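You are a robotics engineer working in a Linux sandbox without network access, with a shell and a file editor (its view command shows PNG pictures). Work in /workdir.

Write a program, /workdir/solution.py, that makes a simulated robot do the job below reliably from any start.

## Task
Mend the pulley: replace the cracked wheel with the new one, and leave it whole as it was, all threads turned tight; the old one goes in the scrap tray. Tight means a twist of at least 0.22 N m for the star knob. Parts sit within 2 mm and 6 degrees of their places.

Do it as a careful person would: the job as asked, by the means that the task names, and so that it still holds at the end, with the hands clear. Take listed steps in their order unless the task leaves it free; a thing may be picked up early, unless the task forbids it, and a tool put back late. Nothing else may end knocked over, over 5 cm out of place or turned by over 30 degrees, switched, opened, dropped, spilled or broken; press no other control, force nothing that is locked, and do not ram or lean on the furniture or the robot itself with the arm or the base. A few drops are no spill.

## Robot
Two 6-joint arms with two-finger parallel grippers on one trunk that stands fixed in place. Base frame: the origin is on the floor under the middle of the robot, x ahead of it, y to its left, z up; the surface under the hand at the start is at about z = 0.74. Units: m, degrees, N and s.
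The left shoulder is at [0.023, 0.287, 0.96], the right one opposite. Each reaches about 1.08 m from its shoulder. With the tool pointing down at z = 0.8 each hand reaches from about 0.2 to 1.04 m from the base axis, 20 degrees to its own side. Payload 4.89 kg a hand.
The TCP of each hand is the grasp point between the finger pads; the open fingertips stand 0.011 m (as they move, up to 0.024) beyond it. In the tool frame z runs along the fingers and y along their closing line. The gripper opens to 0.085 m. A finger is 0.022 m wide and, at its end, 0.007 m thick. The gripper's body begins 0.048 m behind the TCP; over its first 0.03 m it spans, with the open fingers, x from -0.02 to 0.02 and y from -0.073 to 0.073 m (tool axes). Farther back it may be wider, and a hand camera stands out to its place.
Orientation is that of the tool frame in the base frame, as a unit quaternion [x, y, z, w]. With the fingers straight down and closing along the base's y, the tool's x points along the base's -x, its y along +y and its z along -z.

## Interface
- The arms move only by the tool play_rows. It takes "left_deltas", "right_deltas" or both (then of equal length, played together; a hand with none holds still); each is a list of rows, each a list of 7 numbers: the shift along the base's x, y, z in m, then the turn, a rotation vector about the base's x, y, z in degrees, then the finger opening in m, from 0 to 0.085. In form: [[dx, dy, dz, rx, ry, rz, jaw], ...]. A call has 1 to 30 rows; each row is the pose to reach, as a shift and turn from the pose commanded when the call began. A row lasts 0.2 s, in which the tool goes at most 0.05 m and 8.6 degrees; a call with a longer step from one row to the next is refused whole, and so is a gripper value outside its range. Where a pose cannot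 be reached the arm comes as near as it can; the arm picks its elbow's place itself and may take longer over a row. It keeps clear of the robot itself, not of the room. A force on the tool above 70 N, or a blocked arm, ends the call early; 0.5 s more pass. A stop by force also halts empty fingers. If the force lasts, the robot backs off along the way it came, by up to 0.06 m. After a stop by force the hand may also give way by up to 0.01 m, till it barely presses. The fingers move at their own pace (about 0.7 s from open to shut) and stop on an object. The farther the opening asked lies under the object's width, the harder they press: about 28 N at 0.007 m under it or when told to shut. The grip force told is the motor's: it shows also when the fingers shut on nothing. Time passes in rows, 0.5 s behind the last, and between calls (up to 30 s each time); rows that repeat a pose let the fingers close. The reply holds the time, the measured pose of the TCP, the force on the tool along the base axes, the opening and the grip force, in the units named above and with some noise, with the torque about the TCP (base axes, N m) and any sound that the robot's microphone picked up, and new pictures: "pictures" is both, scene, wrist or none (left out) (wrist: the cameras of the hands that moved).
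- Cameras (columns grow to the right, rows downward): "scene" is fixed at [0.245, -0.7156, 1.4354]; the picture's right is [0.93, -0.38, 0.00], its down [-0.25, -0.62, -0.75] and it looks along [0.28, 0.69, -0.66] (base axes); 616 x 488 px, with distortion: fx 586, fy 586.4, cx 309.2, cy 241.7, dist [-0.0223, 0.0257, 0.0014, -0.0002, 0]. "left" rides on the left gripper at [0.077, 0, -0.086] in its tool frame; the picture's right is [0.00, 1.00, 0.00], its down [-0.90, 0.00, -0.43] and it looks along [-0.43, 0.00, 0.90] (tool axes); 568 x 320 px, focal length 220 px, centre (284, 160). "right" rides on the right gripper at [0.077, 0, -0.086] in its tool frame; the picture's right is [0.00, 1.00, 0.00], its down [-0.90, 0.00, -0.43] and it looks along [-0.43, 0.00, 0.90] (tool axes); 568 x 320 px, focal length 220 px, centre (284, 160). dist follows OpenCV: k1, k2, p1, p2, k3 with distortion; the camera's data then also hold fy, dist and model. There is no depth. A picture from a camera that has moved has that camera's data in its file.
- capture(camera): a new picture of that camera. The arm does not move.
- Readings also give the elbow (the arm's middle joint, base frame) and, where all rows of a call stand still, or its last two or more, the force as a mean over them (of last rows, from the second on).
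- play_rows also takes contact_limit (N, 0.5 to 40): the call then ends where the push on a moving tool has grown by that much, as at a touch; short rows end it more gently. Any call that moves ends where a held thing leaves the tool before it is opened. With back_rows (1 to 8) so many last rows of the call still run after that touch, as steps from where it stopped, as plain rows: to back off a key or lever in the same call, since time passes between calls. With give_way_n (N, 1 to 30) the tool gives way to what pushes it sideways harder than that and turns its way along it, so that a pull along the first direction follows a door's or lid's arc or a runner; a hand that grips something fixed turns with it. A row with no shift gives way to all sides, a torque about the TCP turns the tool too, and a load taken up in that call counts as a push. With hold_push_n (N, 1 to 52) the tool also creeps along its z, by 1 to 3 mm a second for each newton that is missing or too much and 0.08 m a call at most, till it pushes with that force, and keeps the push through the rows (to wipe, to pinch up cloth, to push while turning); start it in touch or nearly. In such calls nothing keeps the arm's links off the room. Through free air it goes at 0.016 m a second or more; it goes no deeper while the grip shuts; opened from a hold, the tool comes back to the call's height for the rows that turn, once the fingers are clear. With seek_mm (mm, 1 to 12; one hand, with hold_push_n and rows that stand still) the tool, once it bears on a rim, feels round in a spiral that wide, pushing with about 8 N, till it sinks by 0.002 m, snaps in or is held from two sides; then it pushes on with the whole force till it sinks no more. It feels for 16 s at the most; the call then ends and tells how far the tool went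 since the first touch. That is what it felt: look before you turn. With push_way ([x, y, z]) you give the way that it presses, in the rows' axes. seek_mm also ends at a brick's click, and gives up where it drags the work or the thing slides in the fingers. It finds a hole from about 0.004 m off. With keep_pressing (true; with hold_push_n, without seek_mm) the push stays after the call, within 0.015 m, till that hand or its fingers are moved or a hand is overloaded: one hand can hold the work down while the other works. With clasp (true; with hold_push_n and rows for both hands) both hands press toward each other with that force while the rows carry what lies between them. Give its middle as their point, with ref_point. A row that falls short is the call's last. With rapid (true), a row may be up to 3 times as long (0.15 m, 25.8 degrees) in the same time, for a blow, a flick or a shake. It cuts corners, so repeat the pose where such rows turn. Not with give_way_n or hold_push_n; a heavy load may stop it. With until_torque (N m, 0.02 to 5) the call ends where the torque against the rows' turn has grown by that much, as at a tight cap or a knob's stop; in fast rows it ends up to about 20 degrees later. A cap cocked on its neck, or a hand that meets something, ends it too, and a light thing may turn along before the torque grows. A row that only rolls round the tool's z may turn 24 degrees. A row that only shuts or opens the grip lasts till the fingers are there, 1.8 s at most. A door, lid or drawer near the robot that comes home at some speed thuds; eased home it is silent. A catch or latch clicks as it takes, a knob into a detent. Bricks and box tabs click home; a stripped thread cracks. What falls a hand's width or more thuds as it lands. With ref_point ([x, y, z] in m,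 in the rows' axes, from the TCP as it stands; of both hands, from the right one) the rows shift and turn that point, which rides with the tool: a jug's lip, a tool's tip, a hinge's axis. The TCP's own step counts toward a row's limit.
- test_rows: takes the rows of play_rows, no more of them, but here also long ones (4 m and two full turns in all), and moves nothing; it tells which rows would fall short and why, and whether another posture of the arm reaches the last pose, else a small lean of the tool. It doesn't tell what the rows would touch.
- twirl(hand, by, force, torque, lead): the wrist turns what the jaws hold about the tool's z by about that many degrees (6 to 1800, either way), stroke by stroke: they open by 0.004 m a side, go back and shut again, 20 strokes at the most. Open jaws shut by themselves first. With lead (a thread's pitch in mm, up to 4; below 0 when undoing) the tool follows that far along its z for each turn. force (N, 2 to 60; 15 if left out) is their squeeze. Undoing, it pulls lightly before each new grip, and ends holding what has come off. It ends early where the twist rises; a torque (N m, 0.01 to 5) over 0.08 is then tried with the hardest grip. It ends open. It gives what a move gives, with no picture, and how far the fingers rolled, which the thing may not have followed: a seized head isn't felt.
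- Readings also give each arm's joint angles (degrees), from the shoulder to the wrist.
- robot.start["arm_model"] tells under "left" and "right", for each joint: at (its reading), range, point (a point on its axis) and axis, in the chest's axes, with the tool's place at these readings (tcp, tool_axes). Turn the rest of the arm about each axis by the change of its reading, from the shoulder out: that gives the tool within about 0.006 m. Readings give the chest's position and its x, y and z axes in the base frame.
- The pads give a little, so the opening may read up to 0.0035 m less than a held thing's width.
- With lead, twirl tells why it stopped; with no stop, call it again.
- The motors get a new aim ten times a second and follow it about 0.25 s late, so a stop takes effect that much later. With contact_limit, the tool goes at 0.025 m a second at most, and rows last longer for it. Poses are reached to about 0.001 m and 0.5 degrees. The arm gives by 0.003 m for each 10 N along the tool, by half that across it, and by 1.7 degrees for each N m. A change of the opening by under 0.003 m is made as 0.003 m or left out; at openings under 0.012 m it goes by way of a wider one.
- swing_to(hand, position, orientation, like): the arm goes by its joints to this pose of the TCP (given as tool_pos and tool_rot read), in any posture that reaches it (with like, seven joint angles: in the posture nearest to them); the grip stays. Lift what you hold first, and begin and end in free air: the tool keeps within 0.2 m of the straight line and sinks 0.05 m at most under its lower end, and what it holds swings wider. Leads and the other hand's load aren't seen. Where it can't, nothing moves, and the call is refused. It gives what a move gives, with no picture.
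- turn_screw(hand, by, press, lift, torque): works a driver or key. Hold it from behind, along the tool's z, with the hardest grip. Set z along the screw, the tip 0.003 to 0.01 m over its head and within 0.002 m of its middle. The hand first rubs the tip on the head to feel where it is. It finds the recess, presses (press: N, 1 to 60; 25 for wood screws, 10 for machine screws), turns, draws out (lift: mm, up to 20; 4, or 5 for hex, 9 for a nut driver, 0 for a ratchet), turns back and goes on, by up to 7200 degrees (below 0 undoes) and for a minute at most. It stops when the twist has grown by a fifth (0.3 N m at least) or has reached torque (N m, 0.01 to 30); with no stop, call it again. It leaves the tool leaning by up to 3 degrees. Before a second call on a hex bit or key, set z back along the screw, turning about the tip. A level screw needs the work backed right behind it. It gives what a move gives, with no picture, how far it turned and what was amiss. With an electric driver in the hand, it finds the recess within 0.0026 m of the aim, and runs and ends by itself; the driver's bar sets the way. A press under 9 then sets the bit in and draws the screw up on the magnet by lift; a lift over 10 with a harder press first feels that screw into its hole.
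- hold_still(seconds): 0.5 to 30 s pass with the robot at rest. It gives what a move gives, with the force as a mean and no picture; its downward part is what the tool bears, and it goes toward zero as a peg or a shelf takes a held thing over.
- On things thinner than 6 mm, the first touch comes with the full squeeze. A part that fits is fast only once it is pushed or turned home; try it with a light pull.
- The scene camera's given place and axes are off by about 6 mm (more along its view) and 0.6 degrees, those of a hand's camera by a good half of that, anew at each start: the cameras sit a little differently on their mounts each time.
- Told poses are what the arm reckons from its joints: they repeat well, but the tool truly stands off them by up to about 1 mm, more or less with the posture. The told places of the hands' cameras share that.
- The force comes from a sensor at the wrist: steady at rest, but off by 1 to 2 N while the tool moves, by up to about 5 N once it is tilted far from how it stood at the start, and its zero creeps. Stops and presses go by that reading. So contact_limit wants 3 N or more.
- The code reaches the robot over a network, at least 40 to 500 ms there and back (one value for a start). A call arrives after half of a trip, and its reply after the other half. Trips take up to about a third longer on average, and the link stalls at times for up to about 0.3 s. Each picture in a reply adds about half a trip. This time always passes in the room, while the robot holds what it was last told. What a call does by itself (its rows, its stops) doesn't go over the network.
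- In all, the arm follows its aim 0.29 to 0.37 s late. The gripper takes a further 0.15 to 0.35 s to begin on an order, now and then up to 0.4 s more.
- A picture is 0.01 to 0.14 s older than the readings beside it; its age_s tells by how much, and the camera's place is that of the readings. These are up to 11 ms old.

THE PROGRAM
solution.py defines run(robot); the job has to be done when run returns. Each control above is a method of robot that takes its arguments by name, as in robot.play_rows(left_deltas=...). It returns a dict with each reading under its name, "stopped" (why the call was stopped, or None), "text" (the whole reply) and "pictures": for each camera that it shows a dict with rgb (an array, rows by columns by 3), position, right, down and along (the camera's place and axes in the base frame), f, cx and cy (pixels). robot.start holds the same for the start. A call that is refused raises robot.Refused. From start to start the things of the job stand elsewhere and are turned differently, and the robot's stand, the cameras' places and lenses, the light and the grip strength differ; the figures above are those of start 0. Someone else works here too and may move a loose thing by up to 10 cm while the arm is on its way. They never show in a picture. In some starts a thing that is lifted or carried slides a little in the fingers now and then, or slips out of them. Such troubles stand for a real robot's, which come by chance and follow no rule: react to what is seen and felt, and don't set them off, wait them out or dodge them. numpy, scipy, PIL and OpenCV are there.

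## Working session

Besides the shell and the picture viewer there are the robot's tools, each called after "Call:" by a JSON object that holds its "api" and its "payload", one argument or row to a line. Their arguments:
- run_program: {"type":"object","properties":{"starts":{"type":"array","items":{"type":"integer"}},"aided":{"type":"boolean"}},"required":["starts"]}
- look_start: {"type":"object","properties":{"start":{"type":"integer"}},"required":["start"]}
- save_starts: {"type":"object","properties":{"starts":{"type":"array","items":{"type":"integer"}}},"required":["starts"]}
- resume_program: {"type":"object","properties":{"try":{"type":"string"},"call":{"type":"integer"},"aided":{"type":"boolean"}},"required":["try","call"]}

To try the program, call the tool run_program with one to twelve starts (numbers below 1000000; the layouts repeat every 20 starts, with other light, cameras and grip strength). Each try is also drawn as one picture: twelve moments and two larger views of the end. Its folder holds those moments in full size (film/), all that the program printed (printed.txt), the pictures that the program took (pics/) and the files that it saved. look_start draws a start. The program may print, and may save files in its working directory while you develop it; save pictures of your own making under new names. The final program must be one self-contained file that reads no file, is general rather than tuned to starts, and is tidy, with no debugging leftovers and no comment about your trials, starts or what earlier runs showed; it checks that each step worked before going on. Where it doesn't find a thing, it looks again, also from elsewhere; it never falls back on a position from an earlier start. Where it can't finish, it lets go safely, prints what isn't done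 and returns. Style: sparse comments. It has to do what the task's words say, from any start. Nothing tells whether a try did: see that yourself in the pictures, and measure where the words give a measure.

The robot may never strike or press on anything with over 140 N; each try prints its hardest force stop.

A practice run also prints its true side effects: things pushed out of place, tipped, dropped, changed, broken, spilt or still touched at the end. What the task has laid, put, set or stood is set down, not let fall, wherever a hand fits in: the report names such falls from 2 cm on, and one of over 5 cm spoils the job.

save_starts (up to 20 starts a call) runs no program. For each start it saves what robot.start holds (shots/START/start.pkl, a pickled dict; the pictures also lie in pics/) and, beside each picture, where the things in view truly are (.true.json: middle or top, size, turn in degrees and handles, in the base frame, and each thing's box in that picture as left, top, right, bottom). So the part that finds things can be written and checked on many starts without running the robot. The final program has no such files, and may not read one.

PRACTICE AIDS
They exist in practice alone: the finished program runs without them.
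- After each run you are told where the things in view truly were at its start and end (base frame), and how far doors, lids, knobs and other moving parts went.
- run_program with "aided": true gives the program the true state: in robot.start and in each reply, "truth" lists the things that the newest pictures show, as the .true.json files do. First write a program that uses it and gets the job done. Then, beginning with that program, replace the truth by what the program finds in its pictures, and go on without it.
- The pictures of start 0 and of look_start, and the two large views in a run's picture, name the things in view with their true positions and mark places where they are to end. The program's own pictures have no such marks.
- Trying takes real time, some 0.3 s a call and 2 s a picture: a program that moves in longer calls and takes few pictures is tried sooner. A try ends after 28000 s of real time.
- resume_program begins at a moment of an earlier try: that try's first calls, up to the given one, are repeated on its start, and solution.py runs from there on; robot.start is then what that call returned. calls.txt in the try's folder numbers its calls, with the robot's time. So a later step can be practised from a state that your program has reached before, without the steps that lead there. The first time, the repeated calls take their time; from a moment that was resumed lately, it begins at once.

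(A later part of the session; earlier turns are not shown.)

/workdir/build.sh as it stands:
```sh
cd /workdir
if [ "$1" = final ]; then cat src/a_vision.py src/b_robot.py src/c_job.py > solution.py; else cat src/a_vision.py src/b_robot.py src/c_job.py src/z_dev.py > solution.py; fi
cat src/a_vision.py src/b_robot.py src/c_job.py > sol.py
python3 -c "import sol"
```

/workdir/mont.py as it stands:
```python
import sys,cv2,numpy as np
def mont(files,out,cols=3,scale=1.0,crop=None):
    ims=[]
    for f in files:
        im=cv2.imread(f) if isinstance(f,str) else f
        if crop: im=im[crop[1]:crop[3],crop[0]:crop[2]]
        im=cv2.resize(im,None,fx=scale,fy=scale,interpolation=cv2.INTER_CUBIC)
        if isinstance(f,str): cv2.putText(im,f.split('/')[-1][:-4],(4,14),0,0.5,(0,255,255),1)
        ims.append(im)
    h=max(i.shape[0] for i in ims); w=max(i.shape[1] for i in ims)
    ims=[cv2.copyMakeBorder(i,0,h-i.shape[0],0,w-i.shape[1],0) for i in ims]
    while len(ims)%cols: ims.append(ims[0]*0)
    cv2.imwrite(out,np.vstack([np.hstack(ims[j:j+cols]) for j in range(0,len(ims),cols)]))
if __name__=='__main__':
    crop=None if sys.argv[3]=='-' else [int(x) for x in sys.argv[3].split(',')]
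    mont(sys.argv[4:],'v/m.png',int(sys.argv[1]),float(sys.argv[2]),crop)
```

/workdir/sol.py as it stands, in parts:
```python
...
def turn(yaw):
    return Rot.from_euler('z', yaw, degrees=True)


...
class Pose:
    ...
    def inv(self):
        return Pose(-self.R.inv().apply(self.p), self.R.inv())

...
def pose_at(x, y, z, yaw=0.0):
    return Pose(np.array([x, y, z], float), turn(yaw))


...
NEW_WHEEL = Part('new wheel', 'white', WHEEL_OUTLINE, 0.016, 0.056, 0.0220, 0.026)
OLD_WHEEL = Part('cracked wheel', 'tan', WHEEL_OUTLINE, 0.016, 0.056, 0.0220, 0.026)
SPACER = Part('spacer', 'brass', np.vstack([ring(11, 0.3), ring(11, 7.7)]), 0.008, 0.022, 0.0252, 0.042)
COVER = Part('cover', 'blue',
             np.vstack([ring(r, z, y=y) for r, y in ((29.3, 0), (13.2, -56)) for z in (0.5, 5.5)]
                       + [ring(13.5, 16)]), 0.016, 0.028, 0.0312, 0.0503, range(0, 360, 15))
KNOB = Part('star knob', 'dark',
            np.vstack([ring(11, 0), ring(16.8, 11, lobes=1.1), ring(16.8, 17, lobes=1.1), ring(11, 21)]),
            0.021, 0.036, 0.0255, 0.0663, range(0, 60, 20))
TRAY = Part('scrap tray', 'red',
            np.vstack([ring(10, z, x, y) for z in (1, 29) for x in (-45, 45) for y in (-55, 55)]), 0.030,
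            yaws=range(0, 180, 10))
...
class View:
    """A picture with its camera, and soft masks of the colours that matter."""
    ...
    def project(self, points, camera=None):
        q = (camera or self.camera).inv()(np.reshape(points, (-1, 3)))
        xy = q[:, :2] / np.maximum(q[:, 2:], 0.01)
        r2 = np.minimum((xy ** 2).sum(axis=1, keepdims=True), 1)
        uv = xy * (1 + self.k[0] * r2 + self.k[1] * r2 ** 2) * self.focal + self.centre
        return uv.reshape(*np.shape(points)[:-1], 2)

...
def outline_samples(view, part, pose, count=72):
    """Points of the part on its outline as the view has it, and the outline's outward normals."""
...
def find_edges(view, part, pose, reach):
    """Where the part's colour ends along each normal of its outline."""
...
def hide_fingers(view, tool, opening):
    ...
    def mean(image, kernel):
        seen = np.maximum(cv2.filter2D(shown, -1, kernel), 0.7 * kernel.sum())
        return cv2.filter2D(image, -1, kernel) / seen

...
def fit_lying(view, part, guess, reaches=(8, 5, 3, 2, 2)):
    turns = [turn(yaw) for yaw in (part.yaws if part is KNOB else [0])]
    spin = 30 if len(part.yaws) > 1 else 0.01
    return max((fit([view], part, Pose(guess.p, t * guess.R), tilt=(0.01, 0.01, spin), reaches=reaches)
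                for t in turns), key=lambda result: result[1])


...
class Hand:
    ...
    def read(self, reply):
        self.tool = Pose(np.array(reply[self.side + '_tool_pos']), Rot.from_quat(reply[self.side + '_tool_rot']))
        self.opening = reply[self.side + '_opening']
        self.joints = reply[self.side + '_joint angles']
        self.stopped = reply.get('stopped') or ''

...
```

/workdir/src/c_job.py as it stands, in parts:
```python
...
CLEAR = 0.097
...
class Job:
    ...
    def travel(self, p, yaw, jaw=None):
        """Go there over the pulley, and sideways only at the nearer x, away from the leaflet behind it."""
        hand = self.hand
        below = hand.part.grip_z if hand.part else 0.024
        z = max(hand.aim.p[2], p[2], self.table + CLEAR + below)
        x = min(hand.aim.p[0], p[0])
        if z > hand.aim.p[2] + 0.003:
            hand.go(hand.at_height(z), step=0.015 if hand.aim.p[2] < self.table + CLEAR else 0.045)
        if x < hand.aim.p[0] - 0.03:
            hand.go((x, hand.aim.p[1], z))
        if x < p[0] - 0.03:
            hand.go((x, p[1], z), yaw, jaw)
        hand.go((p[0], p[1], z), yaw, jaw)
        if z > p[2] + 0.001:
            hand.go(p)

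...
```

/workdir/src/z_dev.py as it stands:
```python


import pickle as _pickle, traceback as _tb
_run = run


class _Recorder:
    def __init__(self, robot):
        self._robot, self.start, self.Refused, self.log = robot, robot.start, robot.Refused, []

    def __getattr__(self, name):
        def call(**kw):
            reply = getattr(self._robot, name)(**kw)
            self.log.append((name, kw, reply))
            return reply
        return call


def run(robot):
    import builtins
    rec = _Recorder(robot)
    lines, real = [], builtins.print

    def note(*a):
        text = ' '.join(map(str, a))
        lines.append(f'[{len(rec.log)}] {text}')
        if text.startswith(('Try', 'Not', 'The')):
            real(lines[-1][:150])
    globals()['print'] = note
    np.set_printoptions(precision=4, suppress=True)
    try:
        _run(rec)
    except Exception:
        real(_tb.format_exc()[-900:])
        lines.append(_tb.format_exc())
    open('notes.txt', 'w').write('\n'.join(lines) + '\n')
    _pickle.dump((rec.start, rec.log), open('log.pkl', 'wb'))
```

Call:
{"api": "run_program", "payload": {
  "starts": [1,2,3,4,5,6,7,8,9,10,11,12],
  "aided": true
}}

```text
start 1: the program ran to its end; ended at 766 s after 219 calls; force stops 0; side effects: none; picture: runs/015_start1/film.png
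truly, at the start (base frame, m): new wheel middle [0.743, 0.23, 0.748], turned -33.0 degrees; pulley cover middle [0.636, -0.011, 0.798], turned -90.0 degrees; star knob middle [0.636, 0.01, 0.817], turned -90.0 degrees; cracked wheel middle [0.636, 0.01, 0.774], turned -90.0 degrees; scrap top [0.605, -0.282, 0.744], turned -104.0 degrees; scrap tray middle [0.605, -0.282, 0.755], turned -104.0 degrees; leaflet middle [0.88, -0.122, 0.873], turned -97.0 degrees
truly, at the end (base frame, m): new wheel middle [0.636, 0.01, 0.774], turned 57.0 degrees; pulley cover middle [0.636, -0.01, 0.798], turned -90.0 degrees; star knob middle [0.636, 0.01, 0.817], turned -108.0 degrees; cracked wheel middle [0.606, -0.282, 0.752], turned 167.0 degrees; scrap top [0.605, -0.282, 0.744], turned -104.0 degrees
[219] The pulley is mended and the cracked wheel is in the scrap tray.

start 2: the program ran to its end; ended at 565 s after 201 calls; force stops 0; side effects: none; picture: runs/015_start2/film.png
truly, at the start (base frame, m): new wheel middle [0.737, 0.168, 0.748], turned -62.0 degrees; pulley cover middle [0.736, -0.061, 0.798], turned -90.0 degrees; star knob middle [0.736, -0.04, 0.817], turned -90.0 degrees; cracked wheel middle [0.736, -0.04, 0.774], turned -90.0 degrees; scrap top [0.823, -0.327, 0.744], turned -90.0 degrees
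truly, at the end (base frame, m): new wheel middle [0.737, 0.168, 0.748], turned -62.0 degrees; brass spacer middle [0.621, 0.07, 0.744], turned -90.0 degrees; pulley cover middle [0.616, -0.021, 0.748], turned -90.0 degrees; star knob middle [0.422, -0.166, 0.75], turned -99.0 degrees; cracked wheel middle [0.614, -0.191, 0.748], turned 180.0 degrees; scrap top [0.823, -0.327, 0.744], turned -90.0 degrees; leaflet middle [1.009, -0.124, 0.873], turned -91.0 degrees
[57] Trying again: the star knob slipped out of the fingers
[75] Trying again: the cover slipped out of the fingers
[120] Trying again: the left hand fell short of its goal
[139] Trying again: the left hand fell short of its goal
[151] Trying again: the left hand fell short of its goal
[171] Trying again: the left hand fell short of its goal
[186] Trying again: the left hand fell short of its goal
[201] Trying again: the left hand fell short of its goal
[201] Not finished: too many tries went wrong

start 3: the program ran to its end; ended at 842 s after 229 calls; force stops 0; side effects: none; picture: runs/015_start3/film.png
truly, at the start (base frame, m): new wheel middle [0.749, 0.369, 0.748], turned -141.0 degrees; pulley cover middle [0.786, 0.089, 0.798], turned -90.0 degrees; star knob middle [0.786, 0.11, 0.817], turned -90.0 degrees; cracked wheel middle [0.786, 0.11, 0.774], turned -90.0 degrees; scrap top [0.754, -0.118, 0.744], turned -97.0 degrees; scrap tray middle [0.754, -0.118, 0.755], turned -97.0 degrees
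truly, at the end (base frame, m): new wheel middle [0.786, 0.11, 0.774], turned -51.0 degrees; pulley cover middle [0.786, 0.089, 0.798], turned -90.0 degrees; star knob middle [0.786, 0.11, 0.817], turned -111.0 degrees; cracked wheel middle [0.755, -0.119, 0.752], turned 173.0 degrees; scrap top [0.754, -0.118, 0.744], turned -97.0 degrees
[192] Trying again: the star knob is no longer where it was
[229] Not finished: the left hand fell short of its goal

start 4: the program ran to its end; ended at 825 s after 258 calls; force stops 0; side effects: none; picture: runs/015_start4/film.png
truly, at the start (base frame, m): new wheel middle [0.57, 0.244, 0.748], turned 86.0 degrees; pulley cover middle [0.636, 0.039, 0.798], turned -90.0 degrees; star knob middle [0.636, 0.06, 0.817], turned -90.0 degrees; cracked wheel middle [0.636, 0.06, 0.774], turned -90.0 degrees; scrap top [0.552, -0.232, 0.744], turned -64.0 degrees; scrap tray middle [0.552, -0.232, 0.755], turned -64.0 degrees
truly, at the end (base frame, m): new wheel middle [0.636, 0.06, 0.774], turned -147.0 degrees; pulley cover middle [0.636, 0.04, 0.798], turned -90.0 degrees; star knob middle [0.636, 0.06, 0.817], turned -104.0 degrees; cracked wheel middle [0.553, -0.231, 0.752], turned -154.0 degrees; scrap top [0.552, -0.232, 0.744], turned -64.0 degrees
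[125] Trying again: the new wheel is no longer where it was
[162] Trying again: the spacer is no longer where it was
[176] Trying again: the spacer is no longer where it was
[258] The pulley is mended and the cracked wheel is in the scrap tray.

start 5: the program ran to its end; ended at 532 s after 180 calls; force stops 0; side effects: none; picture: runs/015_start5/film.png
truly, at the start (base frame, m): new wheel middle [0.844, 0.174, 0.748], turned 17.0 degrees; pulley cover middle [0.786, 0.039, 0.798], turned -90.0 degrees; star knob middle [0.786, 0.06, 0.817], turned -90.0 degrees; cracked wheel middle [0.786, 0.06, 0.774], turned -90.0 degrees; scrap top [0.88, -0.219, 0.744], turned -110.0 degrees; scrap tray middle [0.88, -0.219, 0.755], turned -110.0 degrees
truly, at the end (base frame, m): new wheel middle [0.844, 0.174, 0.748], turned 17.0 degrees; brass spacer middle [0.671, 0.169, 0.744], turned -90.0 degrees; pulley cover middle [0.667, 0.079, 0.748], turned -90.0 degrees; star knob middle [0.672, -0.02, 0.75], turned -90.0 degrees; cracked wheel middle [0.664, -0.09, 0.748], turned -180.0 degrees; scrap top [0.88, -0.219, 0.744], turned -110.0 degrees
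[111] Trying again: the left hand fell short of its goal
[123] Trying again: the left hand fell short of its goal
[137] Trying again: the left hand fell short of its goal
[149] Trying again: the left hand fell short of its goal
[167] Trying again: the left hand fell short of its goal
[180] Trying again: the left hand fell short of its goal
[180] Not finished: too many tries went wrong

start 6: the program ran to its end; ended at 538 s after 175 calls; force stops 0; side effects: none; picture: runs/015_start6/film.png
truly, at the start (base frame, m): new wheel middle [0.637, 0.357, 0.748], turned 135.0 degrees; pulley cover middle [0.786, 0.139, 0.798], turned -90.0 degrees; star knob middle [0.786, 0.16, 0.817], turned -90.0 degrees; cracked wheel middle [0.786, 0.16, 0.774], turned -90.0 degrees; scrap top [0.79, -0.119, 0.744], turned -74.0 degrees; scrap tray middle [0.79, -0.119, 0.755], turned -74.0 degrees
truly, at the end (base frame, m): new wheel middle [0.637, 0.357, 0.748], turned 135.0 degrees; brass spacer middle [0.671, 0.27, 0.744], turned -77.0 degrees; pulley cover middle [0.671, 0.179, 0.748], turned -90.0 degrees; star knob middle [0.67, 0.08, 0.75], turned -90.0 degrees; cracked wheel middle [0.666, 0.009, 0.748], turned 179.0 degrees; scrap top [0.79, -0.119, 0.744], turned -74.0 degrees
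[110] Trying again: the right hand fell short of its goal
[126] Trying again: the left hand fell short of its goal
[138] Trying again: the left hand fell short of its goal
[150] Trying again: the left hand fell short of its goal
[163] Trying again: the left hand fell short of its goal
[175] Trying again: the left hand fell short of its goal
[175] Not finished: too many tries went wrong

start 7: the program ran to its end; ended at 779 s after 217 calls; force stops 0; side effects: none; picture: runs/015_start7/film.png
truly, at the start (base frame, m): new wheel middle [0.614, 0.194, 0.748], turned -78.0 degrees; pulley cover middle [0.686, 0.039, 0.798], turned -90.0 degrees; star knob middle [0.686, 0.06, 0.817], turned -90.0 degrees; cracked wheel middle [0.686, 0.06, 0.774], turned -90.0 degrees; scrap top [0.621, -0.165, 0.744], turned -92.0 degrees; scrap tray middle [0.621, -0.165, 0.755], turned -92.0 degrees
truly, at the end (base frame, m): new wheel middle [0.686, 0.06, 0.774], turned 12.0 degrees; pulley cover middle [0.686, 0.04, 0.798], turned -90.0 degrees; star knob middle [0.686, 0.06, 0.817], turned -105.0 degrees; cracked wheel middle [0.622, -0.164, 0.752], turned 178.0 degrees; scrap top [0.621, -0.165, 0.744], turned -92.0 degrees
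[217] The pulley is mended and the cracked wheel is in the scrap tray.

start 8: the program ran to its end; ended at 532 s after 172 calls; force stops 0; side effects: none; picture: runs/015_start8/film.png
truly, at the start (base frame, m): new wheel middle [0.782, 0.215, 0.748], turned 16.0 degrees; pulley cover middle [0.786, 0.039, 0.798], turned -90.0 degrees; star knob middle [0.786, 0.06, 0.817], turned -90.0 degrees; cracked wheel middle [0.786, 0.06, 0.774], turned -90.0 degrees; scrap top [0.808, -0.248, 0.744], turned -112.0 degrees; scrap tray middle [0.808, -0.248, 0.755], turned -112.0 degrees
truly, at the end (base frame, m): new wheel middle [0.782, 0.215, 0.748], turned 16.0 degrees; brass spacer middle [0.671, 0.17, 0.744], turned -90.0 degrees; pulley cover middle [0.671, 0.079, 0.748], turned -90.0 degrees; star knob middle [0.67, -0.02, 0.75], turned -90.0 degrees; cracked wheel middle [0.662, -0.09, 0.748], turned -180.0 degrees; scrap top [0.808, -0.248, 0.744], turned -112.0 degrees
[110] Trying again: the left hand fell short of its goal
[122] Trying again: the left hand fell short of its goal
[134] Trying again: the left hand fell short of its goal
[147] Trying again: the left hand fell short of its goal
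[160] Trying again: the left hand fell short of its goal
[172] Trying again: the left hand fell short of its goal
[172] Not finished: too many tries went wrong

start 9: the program ran to its end; ended at 859 s after 221 calls; force stops 0; side effects: none; picture: runs/015_start9/film.png
truly, at the start (base frame, m): new wheel middle [0.716, 0.03, 0.748], turned -153.0 degrees; pulley cover middle [0.636, 0.039, 0.798], turned -90.0 degrees; star knob middle [0.636, 0.06, 0.817], turned -90.0 degrees; cracked wheel middle [0.636, 0.06, 0.774], turned -90.0 degrees; scrap top [0.527, -0.223, 0.744], turned -76.0 degrees; scrap tray middle [0.527, -0.223, 0.755], turned -76.0 degrees
truly, at the end (base frame, m): new wheel middle [0.636, 0.06, 0.774], turned -57.0 degrees; pulley cover middle [0.636, 0.04, 0.798], turned -90.0 degrees; star knob middle [0.636, 0.06, 0.817], turned -114.0 degrees; cracked wheel middle [0.528, -0.223, 0.752], turned -165.0 degrees; scrap top [0.527, -0.223, 0.744], turned -76.0 degrees
[56] Trying again: the cover slipped out of the fingers
[221] The pulley is mended and the cracked wheel is in the scrap tray.

start 10: the program ran to its end; ended at 561 s after 166 calls; force stops 0; side effects: none; picture: runs/015_start10/film.png
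truly, at the start (base frame, m): new wheel middle [0.737, 0.163, 0.748], turned -108.0 degrees; pulley cover middle [0.736, -0.011, 0.798], turned -90.0 degrees; star knob middle [0.736, 0.01, 0.817], turned -90.0 degrees; cracked wheel middle [0.736, 0.01, 0.774], turned -90.0 degrees; scrap top [0.715, -0.31, 0.744], turned -113.0 degrees; scrap tray middle [0.715, -0.31, 0.755], turned -113.0 degrees
truly, at the end (base frame, m): new wheel middle [0.737, 0.163, 0.748], turned -108.0 degrees; brass spacer middle [0.621, 0.119, 0.744], turned -90.0 degrees; pulley cover middle [0.617, 0.029, 0.748], turned -90.0 degrees; star knob middle [0.622, -0.071, 0.75], turned -92.0 degrees; cracked wheel middle [0.616, -0.141, 0.748], turned 180.0 degrees; scrap top [0.715, -0.31, 0.744], turned -113.0 degrees
[107] Trying again: the left hand fell short of its goal
[118] Trying again: the left hand fell short of its goal
[130] Trying again: the left hand fell short of its goal
[142] Trying again: the left hand fell short of its goal
[154] Trying again: the left hand fell short of its goal
[166] Trying again: the left hand fell short of its goal
[166] Not finished: too many tries went wrong

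start 11: the program ran to its end; ended at 815 s after 246 calls; force stops 0; side effects: none; picture: runs/015_start11/film.png
truly, at the start (base frame, m): new wheel middle [0.733, 0.366, 0.748], turned 111.0 degrees; pulley cover middle [0.736, 0.089, 0.798], turned -90.0 degrees; star knob middle [0.736, 0.11, 0.817], turned -90.0 degrees; cracked wheel middle [0.736, 0.11, 0.774], turned -90.0 degrees; scrap top [0.737, -0.173, 0.744], turned -82.0 degrees; scrap tray middle [0.737, -0.173, 0.755], turned -82.0 degrees
truly, at the end (base frame, m): new wheel middle [0.736, 0.11, 0.774], turned -159.0 degrees; pulley cover middle [0.736, 0.089, 0.798], turned -90.0 degrees; star knob middle [0.736, 0.11, 0.817], turned -107.0 degrees; cracked wheel middle [0.738, -0.172, 0.752], turned 180.0 degrees; scrap top [0.737, -0.173, 0.744], turned -82.0 degrees
[149] Trying again: the spacer is no longer where it was
[207] Trying again: the star knob is no longer where it was
[246] The pulley is mended and the cracked wheel is in the scrap tray.

start 12: the program ran to its end; ended at 761 s after 217 calls; force stops 0; side effects: none; picture: runs/015_start12/film.png
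truly, at the start (base frame, m): new wheel middle [0.721, 0.093, 0.748], turned -165.0 degrees; pulley cover middle [0.636, 0.089, 0.798], turned -90.0 degrees; star knob middle [0.636, 0.11, 0.817], turned -90.0 degrees; cracked wheel middle [0.636, 0.11, 0.774], turned -90.0 degrees; scrap top [0.705, -0.131, 0.744], turned -55.0 degrees; scrap tray middle [0.705, -0.131, 0.755], turned -55.0 degrees
truly, at the end (base frame, m): new wheel middle [0.636, 0.11, 0.774], turned -75.0 degrees; pulley cover middle [0.636, 0.089, 0.798], turned -90.0 degrees; star knob middle [0.636, 0.11, 0.817], turned -108.0 degrees; cracked wheel middle [0.707, -0.132, 0.752], turned -145.0 degrees; scrap top [0.705, -0.131, 0.744], turned -55.0 degrees
[217] The pulley is mended and the cracked wheel is in the scrap tray.
```

```bash
cd /workdir && cat > lg.py <<'EOF'
import sys,pickle,numpy as np
def load(run):
    return pickle.load(open(f'runs/{run}/log.pkl','rb'))
def show(run,a,b,text=False):
    start,log=load(run)
    for i in range(a,min(b+1,len(log)+1)):
        name,kw,r=log[i-1]
        if name=='capture':
            print(i,'capture',kw['camera'],[(t['name'],t.get('centre'),t.get('yaw'),t.get('tilt')) for t in r.get('truth',[]) if t['name'] not in('scrap','leaflet')] if text else ''); continue
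        side='right' if 'right_deltas' in kw or kw.get('hand')=='right' else 'left'
        rows=kw.get(side+'_deltas'); opt={k:v for k,v in kw.items() if 'deltas' not in k and k!='hand'}
        print(i,side[0],round(r['time']),name[:5],(len(rows),np.round(rows[-1],3).tolist()) if rows else '',opt or '','->',r[side+'_tool_pos'],'o',r[side+'_opening'],'g',r[side+'_grasp_force'],'F',r[side+'_contact_force'],(r['stopped'] or '')[:110])
        if text=='full': print('    ',r['text'][:600])
if __name__=='__main__':
    show(sys.argv[1],int(sys.argv[2]),int(sys.argv[3]),sys.argv[4] if len(sys.argv)>4 else False)
EOF
python3 lg.py 015_start5 107 111; python3 lg.py 015_start5 111 111 full; python3 lg.py 015_start2 38 80 t; python3 lg.py 015_start9 50 58 t
```

```text
107 l 387 play_ (2, [0.0, 0.0, 0.0, -0.229, 0.0, 0.0, 0.07])  -> [0.6636, -0.0908, 0.7623] o 0.07 g 0.0 F [0.3, 0.2, 0.5] 
108 l 392 play_ (21, [0.0, 0.0, 0.299, 0.0, 0.0, 0.0, 0.07])  -> [0.6629, -0.0907, 1.0607] o 0.07 g 0.1 F [0.2, -0.6, 0.5] 
109 l 394 play_ (13, [0.0, 0.0, 0.179, 0.0, 0.0, 0.0, 0.07])  -> [0.6631, -0.09, 1.1749] o 0.07 g 0.0 F [0.3, -0.3, 0.0] 
110 l 395 play_ (6, [0.0, -0.001, 0.065, 0.344, 0.114, 0.0, 0.07])  -> [0.6617, -0.0899, 1.1779] o 0.07 g 0.1 F [0.2, -0.3, 0.6] 
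111 l 396 play_ (6, [0.002, -0.001, 0.062, 0.115, 0.344, 0.0, 0.07])  -> [0.6613, -0.089, 1.18] o 0.07 g 0.1 F [0.3, 0.0, 0.2] 
111 l 396 play_ (6, [0.002, -0.001, 0.062, 0.115, 0.344, 0.0, 0.07])  -> [0.6613, -0.089, 1.18] o 0.07 g 0.1 F [0.3, 0.0, 0.2] 
     time: 396.2
left_tool_pos: [0.6613, -0.089, 1.18]
left_tool_rot: [0.001, 1.0, -0.001, 0.004]
left_contact_force: [0.3, 0.0, 0.2]
left_wrist_torque: [0.02, 0.03, -0.01]
left_opening: 0.07
left_grasp_force: 0.1
left_joint angles: [30.5, 54.7, 0.0, 2.0, 57.2, 90.1, 30.4]
left_elbow: [0.3549, 0.238, 1.206]
left hand out of reach, approached as far as the arm can: row 1 (row 1: joint 3 at its end (1 is at the shoulder); short by 0.01 m and 0.0 degrees)
right_tool_pos: [0.5498, -0.5596, 1.2401]
right_tool_rot: [0.0, 1.0, 0.0, 0.0]
right_contact_force: [0.0, -0.2, 0.1]
right_wrist_torque: [0.03, 0.01
38 l 192 twirl  {'by': -1800, 'force': 15, 'lead': -1.25} -> [0.7362, -0.0403, 0.8395] o 0.0536 g 0.1 F [1.4, 0.0, -0.6] 
39 l 256 twirl  {'by': -1800, 'force': 15, 'lead': -1.25} -> [0.7362, -0.0401, 0.8475] o 0.036 g 42.1 F [1.0, 0.0, -0.1] it has come off its thread and is still held
40 l 257 play_ (2, [0.0, 0.0, 0.0, 0.265, -0.508, -0.001, 0.0])  -> [0.736, -0.0401, 0.8473] o 0.036 g 42.5 F [0.6, -0.7, 0.1] 
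41 l 259 play_ (5, [0.0, 0.0, 0.016, 0.0, 0.0, 0.0, 0.0]) {'contact_limit': 12} -> [0.7362, -0.0403, 0.8633] o 0.036 g 42.8 F [1.5, -0.4, 0.0] 
42 l 260 play_ (2, [0.0, 0.0, 0.018, 0.0, 0.0, 0.0, 0.0])  -> [0.7362, -0.0401, 0.8808] o 0.036 g 42.3 F [0.3, -0.5, -0.9] 
43 l 262 play_ (4, [-0.09, 0.0, 0.0, 0.0, 0.0, 0.0, 0.0])  -> [0.6456, -0.0397, 0.8807] o 0.0348 g 30.8 F [0.9, 0.7, 0.1] 
44 l 266 play_ (18, [0.0, -0.081, 0.0, 0.0, 0.0, -128.817, 0.0])  -> [0.6459, -0.1209, 0.8806] o 0.0348 g 37.6 F [1.4, 0.2, 0.1] 
45 capture left [('new wheel', [0.737, 0.168, 0.748], -62.0, 0), ('pulley cover', [0.736, -0.061, 0.799], -90.0, 0), ('star knob', [0.65, -0.121, 0.853], -105.0, 0), ('cracked wheel', [0.736, -0.04, 0.774], -90.0, 0), ('scrap tray', [0.823, -0.327, 0.755], -90.0, 0)]
46 l 268 play_ (2, [-0.025, 0.0, 0.0, 0.0, 0.0, 0.0, 0.0])  -> [0.6217, -0.1204, 0.8812] o 0.0348 g 38.3 F [1.8, 0.1, -0.1] 
47 l 269 play_ (3, [0.0, 0.0, -0.065, 0.0, 0.0, 0.0, 0.0])  -> [0.6218, -0.1205, 0.8166] o 0.0348 g 38.0 F [0.2, 0.2, -0.6] 
48 l 272 play_ (12, [0.0, 0.0, -0.054, 0.0, 0.0, 0.0, 0.0]) {'contact_limit': 5} -> [0.6219, -0.1204, 0.7777] o 0.0348 g 38.0 F [1.0, 1.0, 0.7] stopped in row 10 (left hand): the force on the tool changed by as much as was asked; the commanded pose now l
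49 l 274 play_ (8, [0.0, 0.0, 0.103, -0.0, 0.229, 0.0, 0.0])  -> [0.6214, -0.1203, 0.8807] o 0.0348 g 38.2 F [0.4, 0.5, -0.3] 
50 l 275 play_ (3, [-0.056, 0.0, 0.0, 0.0, 0.0, 0.0, 0.0])  -> [0.5653, -0.1204, 0.8808] o 0.0348 g 37.9 F [1.7, 0.0, -0.5] 
51 l 276 play_ (2, [0.0, -0.0, 0.0, 0.0, 0.0, -0.229, 0.0])  -> [0.5653, -0.1205, 0.8809] o 0.0348 g 38.3 F [0.7, -0.1, -0.6] 
52 capture left [('new wheel', [0.737, 0.168, 0.748], -62.0, 0), ('pulley cover', [0.736, -0.061, 0.799], -90.0, 0), ('star knob', [0.569, -0.12, 0.854], -105.0, 0), ('cracked wheel', [0.736, -0.04, 0.774], -90.0, 0), ('scrap tray', [0.823, -0.327, 0.755], -90.0, 0)]
53 l 278 play_ (2, [0.011, -0.016, 0.0, 0.0, 0.0, 0.0, 0.0])  -> [0.5771, -0.1371, 0.8811] o 0.0348 g 37.4 F [-0.1, 0.0, -0.4] 
54 l 279 play_ (3, [0.0, 0.0, -0.065, 0.0, 0.0, 0.0, 0.0])  -> [0.5775, -0.1373, 0.8158] o 0.0348 g 37.8 F [1.0, 0.4, 0.3] 
55 l 282 play_ (12, [0.0, 0.0, -0.054, 0.0, 0.0, 0.0, 0.0]) {'contact_limit': 5} -> [0.5777, -0.1375, 0.7778] o 0.0348 g 38.8 F [0.7, -0.9, 1.1] stopped in row 10 (left hand): the force on the tool changed by as much as was asked; the commanded pose now l
56 l 284 play_ (8, [0.0, 0.0, 0.103, -0.23, -0.228, 0.0, 0.0])  -> [0.5772, -0.1373, 0.8814] o 0.0348 g 37.7 F [1.5, 0.1, -0.9] 
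57 l 286 play_ (4, [-0.092, 0.0, 0.0, 0.0, 0.0, 0.0, 0.0])  -> [0.4854, -0.1372, 0.8806] o 0.0248 g 0.0 F [0.7, 0.1, -0.3] stopped in row 4 (left hand): the held thing left the tool; the commanded pose is now the measured one
58 l 289 play_ (13, [0.0, 0.097, 0.0, 0.27, 0.271, 90.445, 0.016])  -> [0.4851, -0.0406, 0.8808] o 0.0164 g 0.0 F [0.3, -0.8, 0.0] 
59 l 291 play_ (7, [0.251, -0.0, 0.0, 0.0, 0.0, 0.0, 0.016])  -> [0.7365, -0.0401, 0.8803] o 0.0164 g 0.0 F [0.4, -0.1, 0.0] 
60 l 292 play_ (2, [0.0, 0.0, -0.016, 0.0, 0.0, 0.0, 0.016])  -> [0.7361, -0.0412, 0.865] o 0.0164 g 0.0 F [0.9, 0.5, 0.0] 
61 l 295 play_ (18, [0.0, 0.0, -0.08, 0.0, 0.0, 0.0, 0.016]) {'contact_limit': 4} -> [0.7362, -0.0409, 0.8309] o 0.0164 g 0.0 F [0.0, -0.2, 0.9] stopped in row 10 (left hand): the force on the tool changed by as much as was asked; the commanded pose now l
62 l 296 play_ (4, [0.0, 0.0, 0.034, 0.162, -0.0, -0.0, 0.016])  -> [0.7361, -0.0408, 0.8653] o 0.0164 g 0.0 F [0.8, 0.0, -0.9] 
63 l 298 play_ (2, [-0.0, 0.0, 0.0, 0.0, 0.0, 0.102, 0.016])  -> [0.736, -0.0408, 0.8651] o 0.0164 g 0.1 F [1.0, 0.2, -0.9] 
64 l 300 play_ (18, [0.0, 0.0, -0.08, 0.0, 0.0, 0.0, 0.016]) {'contact_limit': 4} -> [0.7363, -0.0408, 0.8309] o 0.0164 g 0.8 F [-0.3, 0.0, 0.3] stopped in row 10 (left hand): the force on the tool changed by as much as was asked; the commanded pose now l
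65 l 302 play_ (4, [0.0, 0.0, 0.034, 0.162, -0.0, -0.0, 0.016])  -> [0.736, -0.0406, 0.865] o 0.0164 g 0.0 F [0.7, 0.1, -0.9] 
66 l 305 play_ (13, [-0.0, 0.0, 0.0, 0.0, 0.0, -89.898, 0.046])  -> [0.7359, -0.0405, 0.865] o 0.0464 g 0.0 F [0.4, 0.0, -0.1] 
67 l 308 play_ (10, [0.0, 0.0, -0.043, 0.0, 0.0, 0.0, 0.046]) {'contact_limit': 5} -> [0.7362, -0.0404, 0.8219] o 0.0464 g 0.1 F [0.6, 0.3, -0.6] 
68 l 310 play_ (2, [0.0, 0.0, 0.0, 0.0, 0.0, 0.0, 0.0])  -> [0.7362, -0.0404, 0.822] o 0.028 g 42.6 F [0.8, -0.1, -0.1] 
69 l 313 play_ (11, [0.0, 0.0, 0.047, 0.0, 0.0, 0.0, 0.0]) {'contact_limit': 12} -> [0.7364, -0.0404, 0.8688] o 0.028 g 43.0 F [0.2, 0.3, -1.7] 
70 l 314 play_ (2, [0.0, 0.0, 0.012, 0.0, 0.0, 0.0, 0.0])  -> [0.736, -0.0403, 0.8803] o 0.028 g 43.1 F [0.7, 0.3, -1.1] 
71 l 316 play_ (3, [-0.09, 0.0, 0.0, 0.0, 0.0, 0.0, 0.0])  -> [0.646, -0.0402, 0.8812] o 0.028 g 42.8 F [1.1, 0.6, -0.8] 
72 l 317 play_ (2, [0.0, 0.04, 0.0, 0.0, 0.0, 0.0, 0.0])  -> [0.6455, -0.0004, 0.8812] o 0.028 g 42.8 F [0.4, -0.7, -0.3] 
73 capture left [('new wheel', [0.737, 0.168, 0.748], -62.0, 0), ('pulley cover', [0.645, -0.021, 0.858], -90.0, 0), ('star knob', [0.422, -0.166, 0.75], -99.0, 180), ('cracked wheel', [0.736, -0.04, 0.774], -90.0, 0), ('scrap tray', [0.823, -0.327, 0.755], -90.0, 0)]
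74 l 318 play_ (2, [-0.029, 0.0, 0.0, 0.0, 0.0, 0.0, 0.0])  -> [0.6173, -0.0004, 0.8811] o 0.028 g 43.0 F [1.7, 0.2, -0.7] 
75 l 319 play_ (3, [0.0, 0.0, -0.059, 0.0, 0.0, 0.0, 0.0])  -> [0.6174, -0.0006, 0.8222] o 0.0 g 34.3 F [0.2, 0.0, 0.7] stopped in row 3 (left hand): the held thing left the tool; the commanded pose is now the measured one
76 l 321 play_ (4, [0.0, 0.0, 0.043, -0.001, 0.344, 0.0, 0.0])  -> [0.6173, -0.0005, 0.865] o 0.0 g 34.6 F [0.4, 0.2, -0.8] 
77 l 324 play_ (13, [0.0, -0.04, 0.0, 0.0, 0.0, 89.758, 0.016])  -> [0.6172, -0.0409, 0.865] o 0.016 g 0.2 F [0.1, -0.3, -0.1] 
78 l 326 play_ (4, [0.119, 0.0, 0.0, 0.0, 0.0, 0.0, 0.016])  -> [0.7361, -0.0404, 0.8653] o 0.016 g 0.1 F [-0.2, -0.3, -0.2] 
79 l 329 play_ (18, [0.0, 0.0, -0.08, 0.0, 0.0, 0.0, 0.016]) {'contact_limit': 4} -> [0.7367, -0.0403, 0.8145] o 0.016 g 0.0 F [0.5, 0.3, 1.6] stopped in row 13 (left hand): the force on the tool changed by as much as was asked; the commanded pose now l
80 l 331 play_ (5, [0.0, 0.0, 0.05, -0.162, -0.162, -0.0, 0.016])  -> [0.736, -0.0406, 0.8653] o 0.016 g 0.1 F [0.9, 0.8, -0.8] 
50 l 294 play_ (4, [0.114, 0.0, 0.0, 0.0, 0.0, 0.0, 0.016])  -> [0.6362, 0.0603, 0.8644] o 0.016 g 0.1 F [0.3, -0.2, -0.5] 
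51 l 296 play_ (18, [0.0, 0.0, -0.08, 0.0, 0.0, 0.0, 0.016]) {'contact_limit': 4} -> [0.6361, 0.0598, 0.8303] o 0.016 g 0.3 F [0.1, -0.1, 1.0] stopped in row 9 (left hand): the force on the tool changed by as much as was asked; the commanded pose now li
52 l 298 play_ (4, [0.0, 0.0, 0.034, 0.081, -0.081, 0.0, 0.016])  -> [0.636, 0.0599, 0.8642] o 0.016 g 0.1 F [0.9, -0.2, -0.7] 
53 l 302 play_ (13, [-0.0, 0.0, 0.0, 0.0, 0.0, -89.955, 0.046])  -> [0.636, 0.0597, 0.8644] o 0.0461 g 0.0 F [0.9, 0.0, -0.9] 
54 l 305 play_ (10, [0.0, 0.0, -0.043, 0.0, 0.0, 0.0, 0.046]) {'contact_limit': 5} -> [0.636, 0.0595, 0.8219] o 0.0461 g 0.0 F [0.3, -0.2, 0.0] 
55 l 307 play_ (2, [0.0, 0.0, 0.0, 0.0, 0.0, 0.0, 0.0])  -> [0.636, 0.0595, 0.8219] o 0.0281 g 32.1 F [0.7, -0.4, -0.3] 
56 l 310 play_ (11, [0.0, 0.0, 0.047, 0.0, 0.0, 0.0, 0.0]) {'contact_limit': 12} -> [0.6368, 0.0599, 0.8668] o 0.0 g 22.9 F [0.6, -0.3, -0.6] stopped in row 10 (left hand): the held thing left the tool; the commanded pose is now the measured one
57 l 314 play_ (13, [-0.001, -0.0, 0.0, 0.27, 0.09, 89.768, 0.016])  -> [0.636, 0.0596, 0.8666] o 0.016 g 0.2 F [0.2, -0.2, -0.2] 
58 l 315 play_ (2, [0.0, 0.0, -0.003, 0.0, 0.0, 0.0, 0.016])  -> [0.636, 0.0597, 0.8638] o 0.016 g 0.1 F [0.8, -0.2, 0.4] 
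```

```bash
cd /workdir && python3 - <<'EOF'
s=open('/workdir/src/c_job.py').read()
s=s.replace("""        z = max(hand.aim.p[2], p[2], self.table + CLEAR + below)
""","""        z = min(max(hand.aim.p[2], p[2], self.table + CLEAR + below), self.table + 0.32)
""")
s=s.replace("if z > hand.aim.p[2] + 0.003:","if abs(z - hand.aim.p[2]) > 0.003:").replace("if z > p[2] + 0.001:","if abs(z - p[2]) > 0.001:")
open('/workdir/src/c_job.py','w').write(s)
EOF
sh build.sh
for r in 3 4 11; do echo == $r; grep -E "see|near|Trying|set down" runs/015_start$r/notes.txt | awk '$0 !~ /tray/' | cut -c1-110; done
python3 - <<'EOF'
from lg import *
st,log=load('015_start2')
for i in (42,43,44,45,46,47,48,57,58):
    r=log[i-1][2]; print(i,[(t['name'],t.get('centre'),t.get('tilt')) for t in r.get('truth',[]) if 'knob' in t['name']])
EOF
```

```text
== 3
[48]    set down star knob [0.671 0.03  0.74 ] 1.9
[65]    set down cover [0.671 0.15  0.74 ] -0.5
[82]    set down spacer [0.671 0.22  0.74 ] -0.6
[103]    set down cracked wheel [ 0.756 -0.118  0.744] -0.0
[116]    see new wheel [0.7477 0.3678 0.7397] 0 1.0 1.0
[116]    see new wheel [0.788  0.1099 0.7397] 0 0.56 0.0
[116]    see new wheel [ 0.9974 -0.1426  0.7397] 0 0.34 0.34
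[116]    see new wheel [ 1.0881 -0.2011  0.7397] 0 0.36 0.0
[116]    see new wheel [1.1229 0.2258 0.7397] 0 0.31 0.35
[120]    see new wheel [0.7481 0.3689 0.7397] 0 1.0 1.0
[123]    near new wheel [0.7475 0.369  0.7397] -0.0 1.0 yaw 0
[143]    see spacer [0.6708 0.2192 0.7397] 0 0.96 1.0
[146]    near spacer [0.6711 0.2197 0.7397] -0.0 0.72 yaw 0
[166]    see cover [0.6705 0.1494 0.7397] 0 1.0 1.0
[169]    near cover [0.6709 0.1496 0.7397] -0.5 0.89 yaw -0.232913253044714
[189]    see star knob [0.6707 0.0291 0.7397] 61 0.92 1.0
[189]    see star knob [0.7876 0.0783 0.7397] 5 0.33 0.0
[192]    near star knob [0.6707 0.0291 0.7397] 60.7 0.0 yaw 0
[192] Trying again: the star knob is no longer where it was
[201]    see star knob [0.6912 0.1159 0.7397] -1 0.92 1.0
[201]    see star knob [0.7887 0.0773 0.7397] 4 0.38 0.0
[205]    near star knob [0.6915 0.1162 0.7397] 59.8 0.67 yaw 0
== 4
[46]    set down star knob [ 0.522 -0.02   0.741] 1.5
[63]    set down cover [0.522 0.1   0.741] -0.4
[80]    set down spacer [0.522 0.17  0.741] -0.7
[106]    set down cracked wheel [ 0.554 -0.23   0.745] -0.6
[118]    see new wheel [0.5702 0.2434 0.7411] 0 1.0 1.0
[118]    see new wheel [0.9491 0.413  0.7411] 0 0.44 0.52
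[118]    see new wheel [0.6372 0.0621 0.7411] 0 0.62 0.0
[118]    see new wheel [1.11   0.2975 0.7411] 0 0.23 0.0
[118]    see new wheel [0.8111 0.0519 0.7411] 0 0.15 0.3
[122]    see new wheel [0.5697 0.2441 0.7411] 0 1.0 1.0
[122]    see new wheel [0.7716 0.2768 0.7411] 0 0.52 0.65
[122]    see new wheel [0.6388 0.0596 0.7411] 0 0.28 0.0
[125]    near new wheel [0.5697 0.2441 0.7411] -0.0 0.0 yaw 0
[125] Trying again: the new wheel is no longer where it was
[134]    see new wheel [0.6093 0.1638 0.7411] 0 1.0 0.99
[134]    see new wheel [0.7713 0.2768 0.7411] 0 0.48 0.66
[134]    see new wheel [0.6385 0.0599 0.7411] 0 0.29 0.0
[138]    near new wheel [0.6096 0.1642 0.7411] -0.0 0.97 yaw -45
[146]    seek 0.3 ank and bears again, or is held from two sides; the commanded pose is now the measured one
[159]    see spacer [0.5212 0.1706 0.7411] 0 0.83 1.0
[162]    near spacer [0.5217 0.1707 0.7411] 0.0 0.6 yaw 0
[162] Trying again: the spacer is no longer where it was
[173]    see spacer [0.521  0.1704 0.7411] 0 0.94 1.0
[176]    near spacer [0.5216 0.1707 0.7411] -0.0 0.6 yaw 0
[176] Trying again: the spacer is no longer where it was
[185]    see spacer [0.5213 0.1703 0.7411] 0 0.9 1.0
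[188]    near spacer [0.5214 0.1704 0.7411] 0.0 0.68 yaw 0
[208]    see cover [0.5212 0.1    0.7411] 0 1.0 1.0
[211]    near cover [0.5214 0.1002 0.7411] -0.4 0.79 yaw -0.030786067214549462
[231]    see star knob [ 0.5211 -0.0197  0.7411] 0 0.9 1.0
[234]    near star knob [ 0.5214 -0.0195  0.7411] 0.7 0.64 yaw 0
== 11
[48]    set down star knob [0.621 0.029 0.74 ] 0.5
[65]    set down cover [0.621 0.149 0.74 ] -0.0
[82]    set down spacer [0.621 0.219 0.74 ] -0.3
[108]    set down cracked wheel [ 0.738 -0.173  0.744] -0.3
[120]    see new wheel [0.731  0.3653 0.7403] 0 1.0 1.0
[120]    see new wheel [0.738  0.1112 0.7403] 0 0.67 0.0
[120]    see new wheel [ 0.8723 -0.096   0.7403] 0 0.18 0.52
[120]    see new wheel [ 0.9004 -0.0193  0.7403] 0 0.25 0.3
[124]    see new wheel [0.7313 0.3651 0.7403] 0 0.89 1.0
[127]    near new wheel [0.7309 0.3657 0.7403] -0.0 1.0 yaw 0
[146]    see spacer [0.6203 0.2189 0.7403] 0 0.69 1.0
[149]    near spacer [0.6206 0.2189 0.7403] 0.0 0.6 yaw 0
[149] Trying again: the spacer is no longer where it was
[158]    see spacer [0.6204 0.2188 0.7403] 0 0.71 1.0
[161]    near spacer [0.6206 0.2189 0.7403] 0.0 0.67 yaw 0
[181]    see cover [0.6197 0.1492 0.7403] 0 1.0 1.0
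[184]    near cover [0.6199 0.1492 0.7403] -0.8 0.8 yaw -0.3147607397992829
[204]    see star knob [0.6204 0.029  0.7403] -1 0.86 1.0
[207]    near star knob [0.6219 0.0291 0.7403] 0.2 0.6 yaw 0
[207] Trying again: the star knob is no longer where it was
[216]    see star knob [0.6204 0.029  0.7403] -1 0.76 1.0
[219]    near star knob [0.6207 0.0288 0.7403] 59.5 0.64 yaw 0
42 [('star knob', [0.736, -0.04, 0.863], 1)]
43 [('star knob', [0.643, -0.037, 0.854], 0)]
44 [('star knob', [0.65, -0.121, 0.853], 0)]
45 [('star knob', [0.65, -0.121, 0.853], 0)]
46 [('star knob', [0.626, -0.12, 0.854], 0)]
47 [('star knob', [0.626, -0.12, 0.789], 0)]
48 [('star knob', [0.626, -0.12, 0.751], 0)]
57 [('star knob', [0.421, -0.17, 0.752], 175)]
58 [('star knob', [0.422, -0.166, 0.75], 180)]
```

```bash
cd /workdir && cat > slips.py <<'EOF'
import sys,glob
from lg import *
from scipy.spatial.transform import Rotation as Rot
def scan(run):
    st,log=load(run); prev=None; n=0
    for i,(name,kw,r) in enumerate(log,1):
        if name=='capture': continue
        side='right' if 'right_deltas' in kw or kw.get('hand')=='right' else 'left'
        rows=kw.get(side+'_deltas')
        if not rows or rows[-1][6]!=0: prev=None; continue
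        p=np.array(r[side+'_tool_pos']); R=Rot.from_quat(r[side+'_tool_rot'])
        T=[t for t in r.get('truth',[]) if 'centre' in t and t['name'] not in('scrap tray','leaflet')]
        if prev is None:
            w=r[side+'_opening']
            T=[t for t in T if abs(t['size'][1]-w)<0.004 or (t['name']=='pulley cover' and abs(w-.028)<.002)]
            if not T: prev=('?',None,r['time'],0,p); continue
            t=min(T,key=lambda t:np.linalg.norm(np.array(t['centre'])-p))
            prev=(t['name'],R.inv().apply(np.array(t['centre'])-p),r['time'],t['tilt'],p); n+=1; continue
        t=[t for t in T if t['name']==prev[0]]
        left='left the tool' in (r['stopped'] or '')
        if t:
            t=t[0]; rel=R.inv().apply(np.array(t['centre'])-p)
            if np.linalg.norm(rel-prev[1])>0.0025 or abs(t['tilt']-prev[3])>3 or left:
                print(run,i,prev[0],'OUT' if left else 'slide',np.round((rel-prev[1])*1000,1),'tilt',t['tilt'],'at',t['centre'],'o',r[side+'_opening'],'dt',round(r['time']-prev[2],1),'from',np.round((p-prev[4])*1000),list(k for k in kw if 'delt' not in k))
                prev=(prev[0],rel,prev[2],t['tilt'],prev[4])
        elif left: print(run,i,prev[0],'OUT')
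for pat in sys.argv[1:]:
    for d in sorted(glob.glob('runs/'+pat)): scan(d[5:])
EOF
python3 slips.py '015*'
```

```text
015_start12 131 new wheel slide [-0.2  2.5  0. ] tilt 0 at [0.636, 0.11, 0.774] o 0.0557 dt 15.9 from [-83.  14.  26.] ['hold_push_n', 'seek_mm']
015_start2 43 star knob slide [-3.7  0.4  8.4] tilt 0 at [0.643, -0.037, 0.854] o 0.0348 dt 4.5 from [-90.   0.  33.] []
015_start2 57 star knob OUT [ 68.  -32.8 102.1] tilt 175 at [0.421, -0.17, 0.752] o 0.0248 dt 28.3 from [-251.  -97.   33.] []
015_start2 75 pulley cover OUT [ 1.5  0.2 51.2] tilt 0 at [0.616, -0.021, 0.748] o 0.0 dt 9.3 from [-119.   40.    0.] []
015_start2 76 pulley cover slide [-0.8 -0.3 42.8] tilt 0 at [0.616, -0.021, 0.748] o 0.0 dt 10.9 from [-119.   40.   43.] []
015_start5 47 star knob slide [0.7 2.5 0.8] tilt 1 at [0.671, -0.02, 0.863] o 0.036 dt 10.1 from [-114.  -80.   34.] []
015_start9 56 pulley cover OUT [ 0.7 -0.2 44.9] tilt 0 at [0.636, 0.039, 0.799] o 0.0 dt 2.9 from [ 1.  0. 45.] ['contact_limit']
```

```bash
cd /workdir && cat > ds.py <<'EOF'
import re,glob,pickle,numpy as np,cv2
from sol import *
from lg import load
from mont import mont
NAMES={'new wheel':NEW_WHEEL,'cracked wheel':OLD_WHEEL,'brass spacer':SPACER,'pulley cover':COVER,'star knob':KNOB,'scrap tray':TRAY}
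def mounts(run):
    m={'left':np.zeros(6),'right':np.zeros(6)}; table=0.74
    for l in open(f'runs/{run}/notes.txt'):
        if '] screws' in l:
            g=re.findall(r'\[([-\d.e\s]+)\]',l.split('screws')[1])
            v=[np.array(x.split(),float) for x in g]
            if len(v)==2: m['left']=v[1]; table=v[0][2]
            else: m['right']=v[0]
    return m,table
def views(run):
    st,log=load(run); m,table=mounts(run); last=st
    for i,(name,kw,r) in enumerate(log,1):
        if name!='capture': last=r; continue
        s=kw['camera']
        if s=='scene': continue
        v=View(r['pictures'][s],m[s]); v.tool=Pose(np.array(last[s+'_tool_pos']),Rot.from_quat(last[s+'_tool_rot'])); v.opening=last[s+'_opening']
        hide_fingers(v,v.tool,v.opening); v.truth={t['name']:t for t in r.get('truth',[])}; v.i=i; v.run=run; v.table=table; v.side=s
        yield v
def view(run,i):
    return next(v for v in views(run) if v.i==i)
def draw(v,part,pose,sc=4,half=60,edges=True):
    c=v.project(pose(part.outline)).mean(0).round().astype(int)
    M=np.array([[sc,0,-(c[0]-half)*sc],[0,sc,-(c[1]-half)*sc]],float)
    src=v.rgb[:,:,::-1].copy(); src[...,2]+=25*v.hidden
    im=np.clip(cv2.warpAffine(src,M,(int(2*half*sc),)*2,flags=cv2.INTER_CUBIC)*1.3,0,255).astype(np.uint8)
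    if not edges: return im
    pts,_=outline_samples(v,part,pose,150)
    for u in v.project(pose(pts)): cv2.circle(im,tuple((M[:,:2]@u+M[:,2]).round().astype(int)),0,(0,255,255),-1)
    for u in find_edges(v,part,pose,2)[2]: cv2.circle(im,tuple((M[:,:2]@u+M[:,2]).round().astype(int)),1,(0,0,255),-1)
    return im
def true_pose(v,name):
    t=v.truth[name]; yaw=t['yaw']+90
    p=np.array(t['centre']); p[2]=t['foot_top_z'][0]
    if abs(p[2]-.74)<.002: p[2]=v.table
    if name=='pulley cover': p=p+turn(yaw).apply([0,0.0205,0])
    return pose_at(*p,yaw)
EOF
python3 - <<'EOF'
from ds import *
ims=[]
for run,lst in (('015_start11',[('star knob',204),('star knob',207),('brass spacer',146),('brass spacer',149),('pulley cover',184),('scrap tray',105)]),('015_start4',[('star knob',231),('star knob',234),('brass spacer',159),('brass spacer',162)]),('015_start2',[('star knob',73),('star knob',45)])):
    V={v.i:v for v in views(run)}
    for n,i in lst:
        if i not in V: i=min(V,key=lambda k:abs(k-i))
        v=V[i]; part=NAMES[n]
        pose,q=fit_lying(v,part,true_pose(v,n)); print(n,i,round(q,2))
        h={SPACER:30,KNOB:45,COVER:90,TRAY:90}[part]
        ims.append(draw(v,part,pose,180/h,h))
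mont(ims,'v/m.png',4,1)
EOF
```

```text
star knob 204 0.86
star knob 207 0.6
brass spacer 146 0.69
brass spacer 149 0.61
pulley cover 184 0.8
scrap tray 102 0.51
star knob 231 0.88
star knob 234 0.65
brass spacer 159 0.82
brass spacer 162 0.62
star knob 73 0.0
star knob 45 0.44
```

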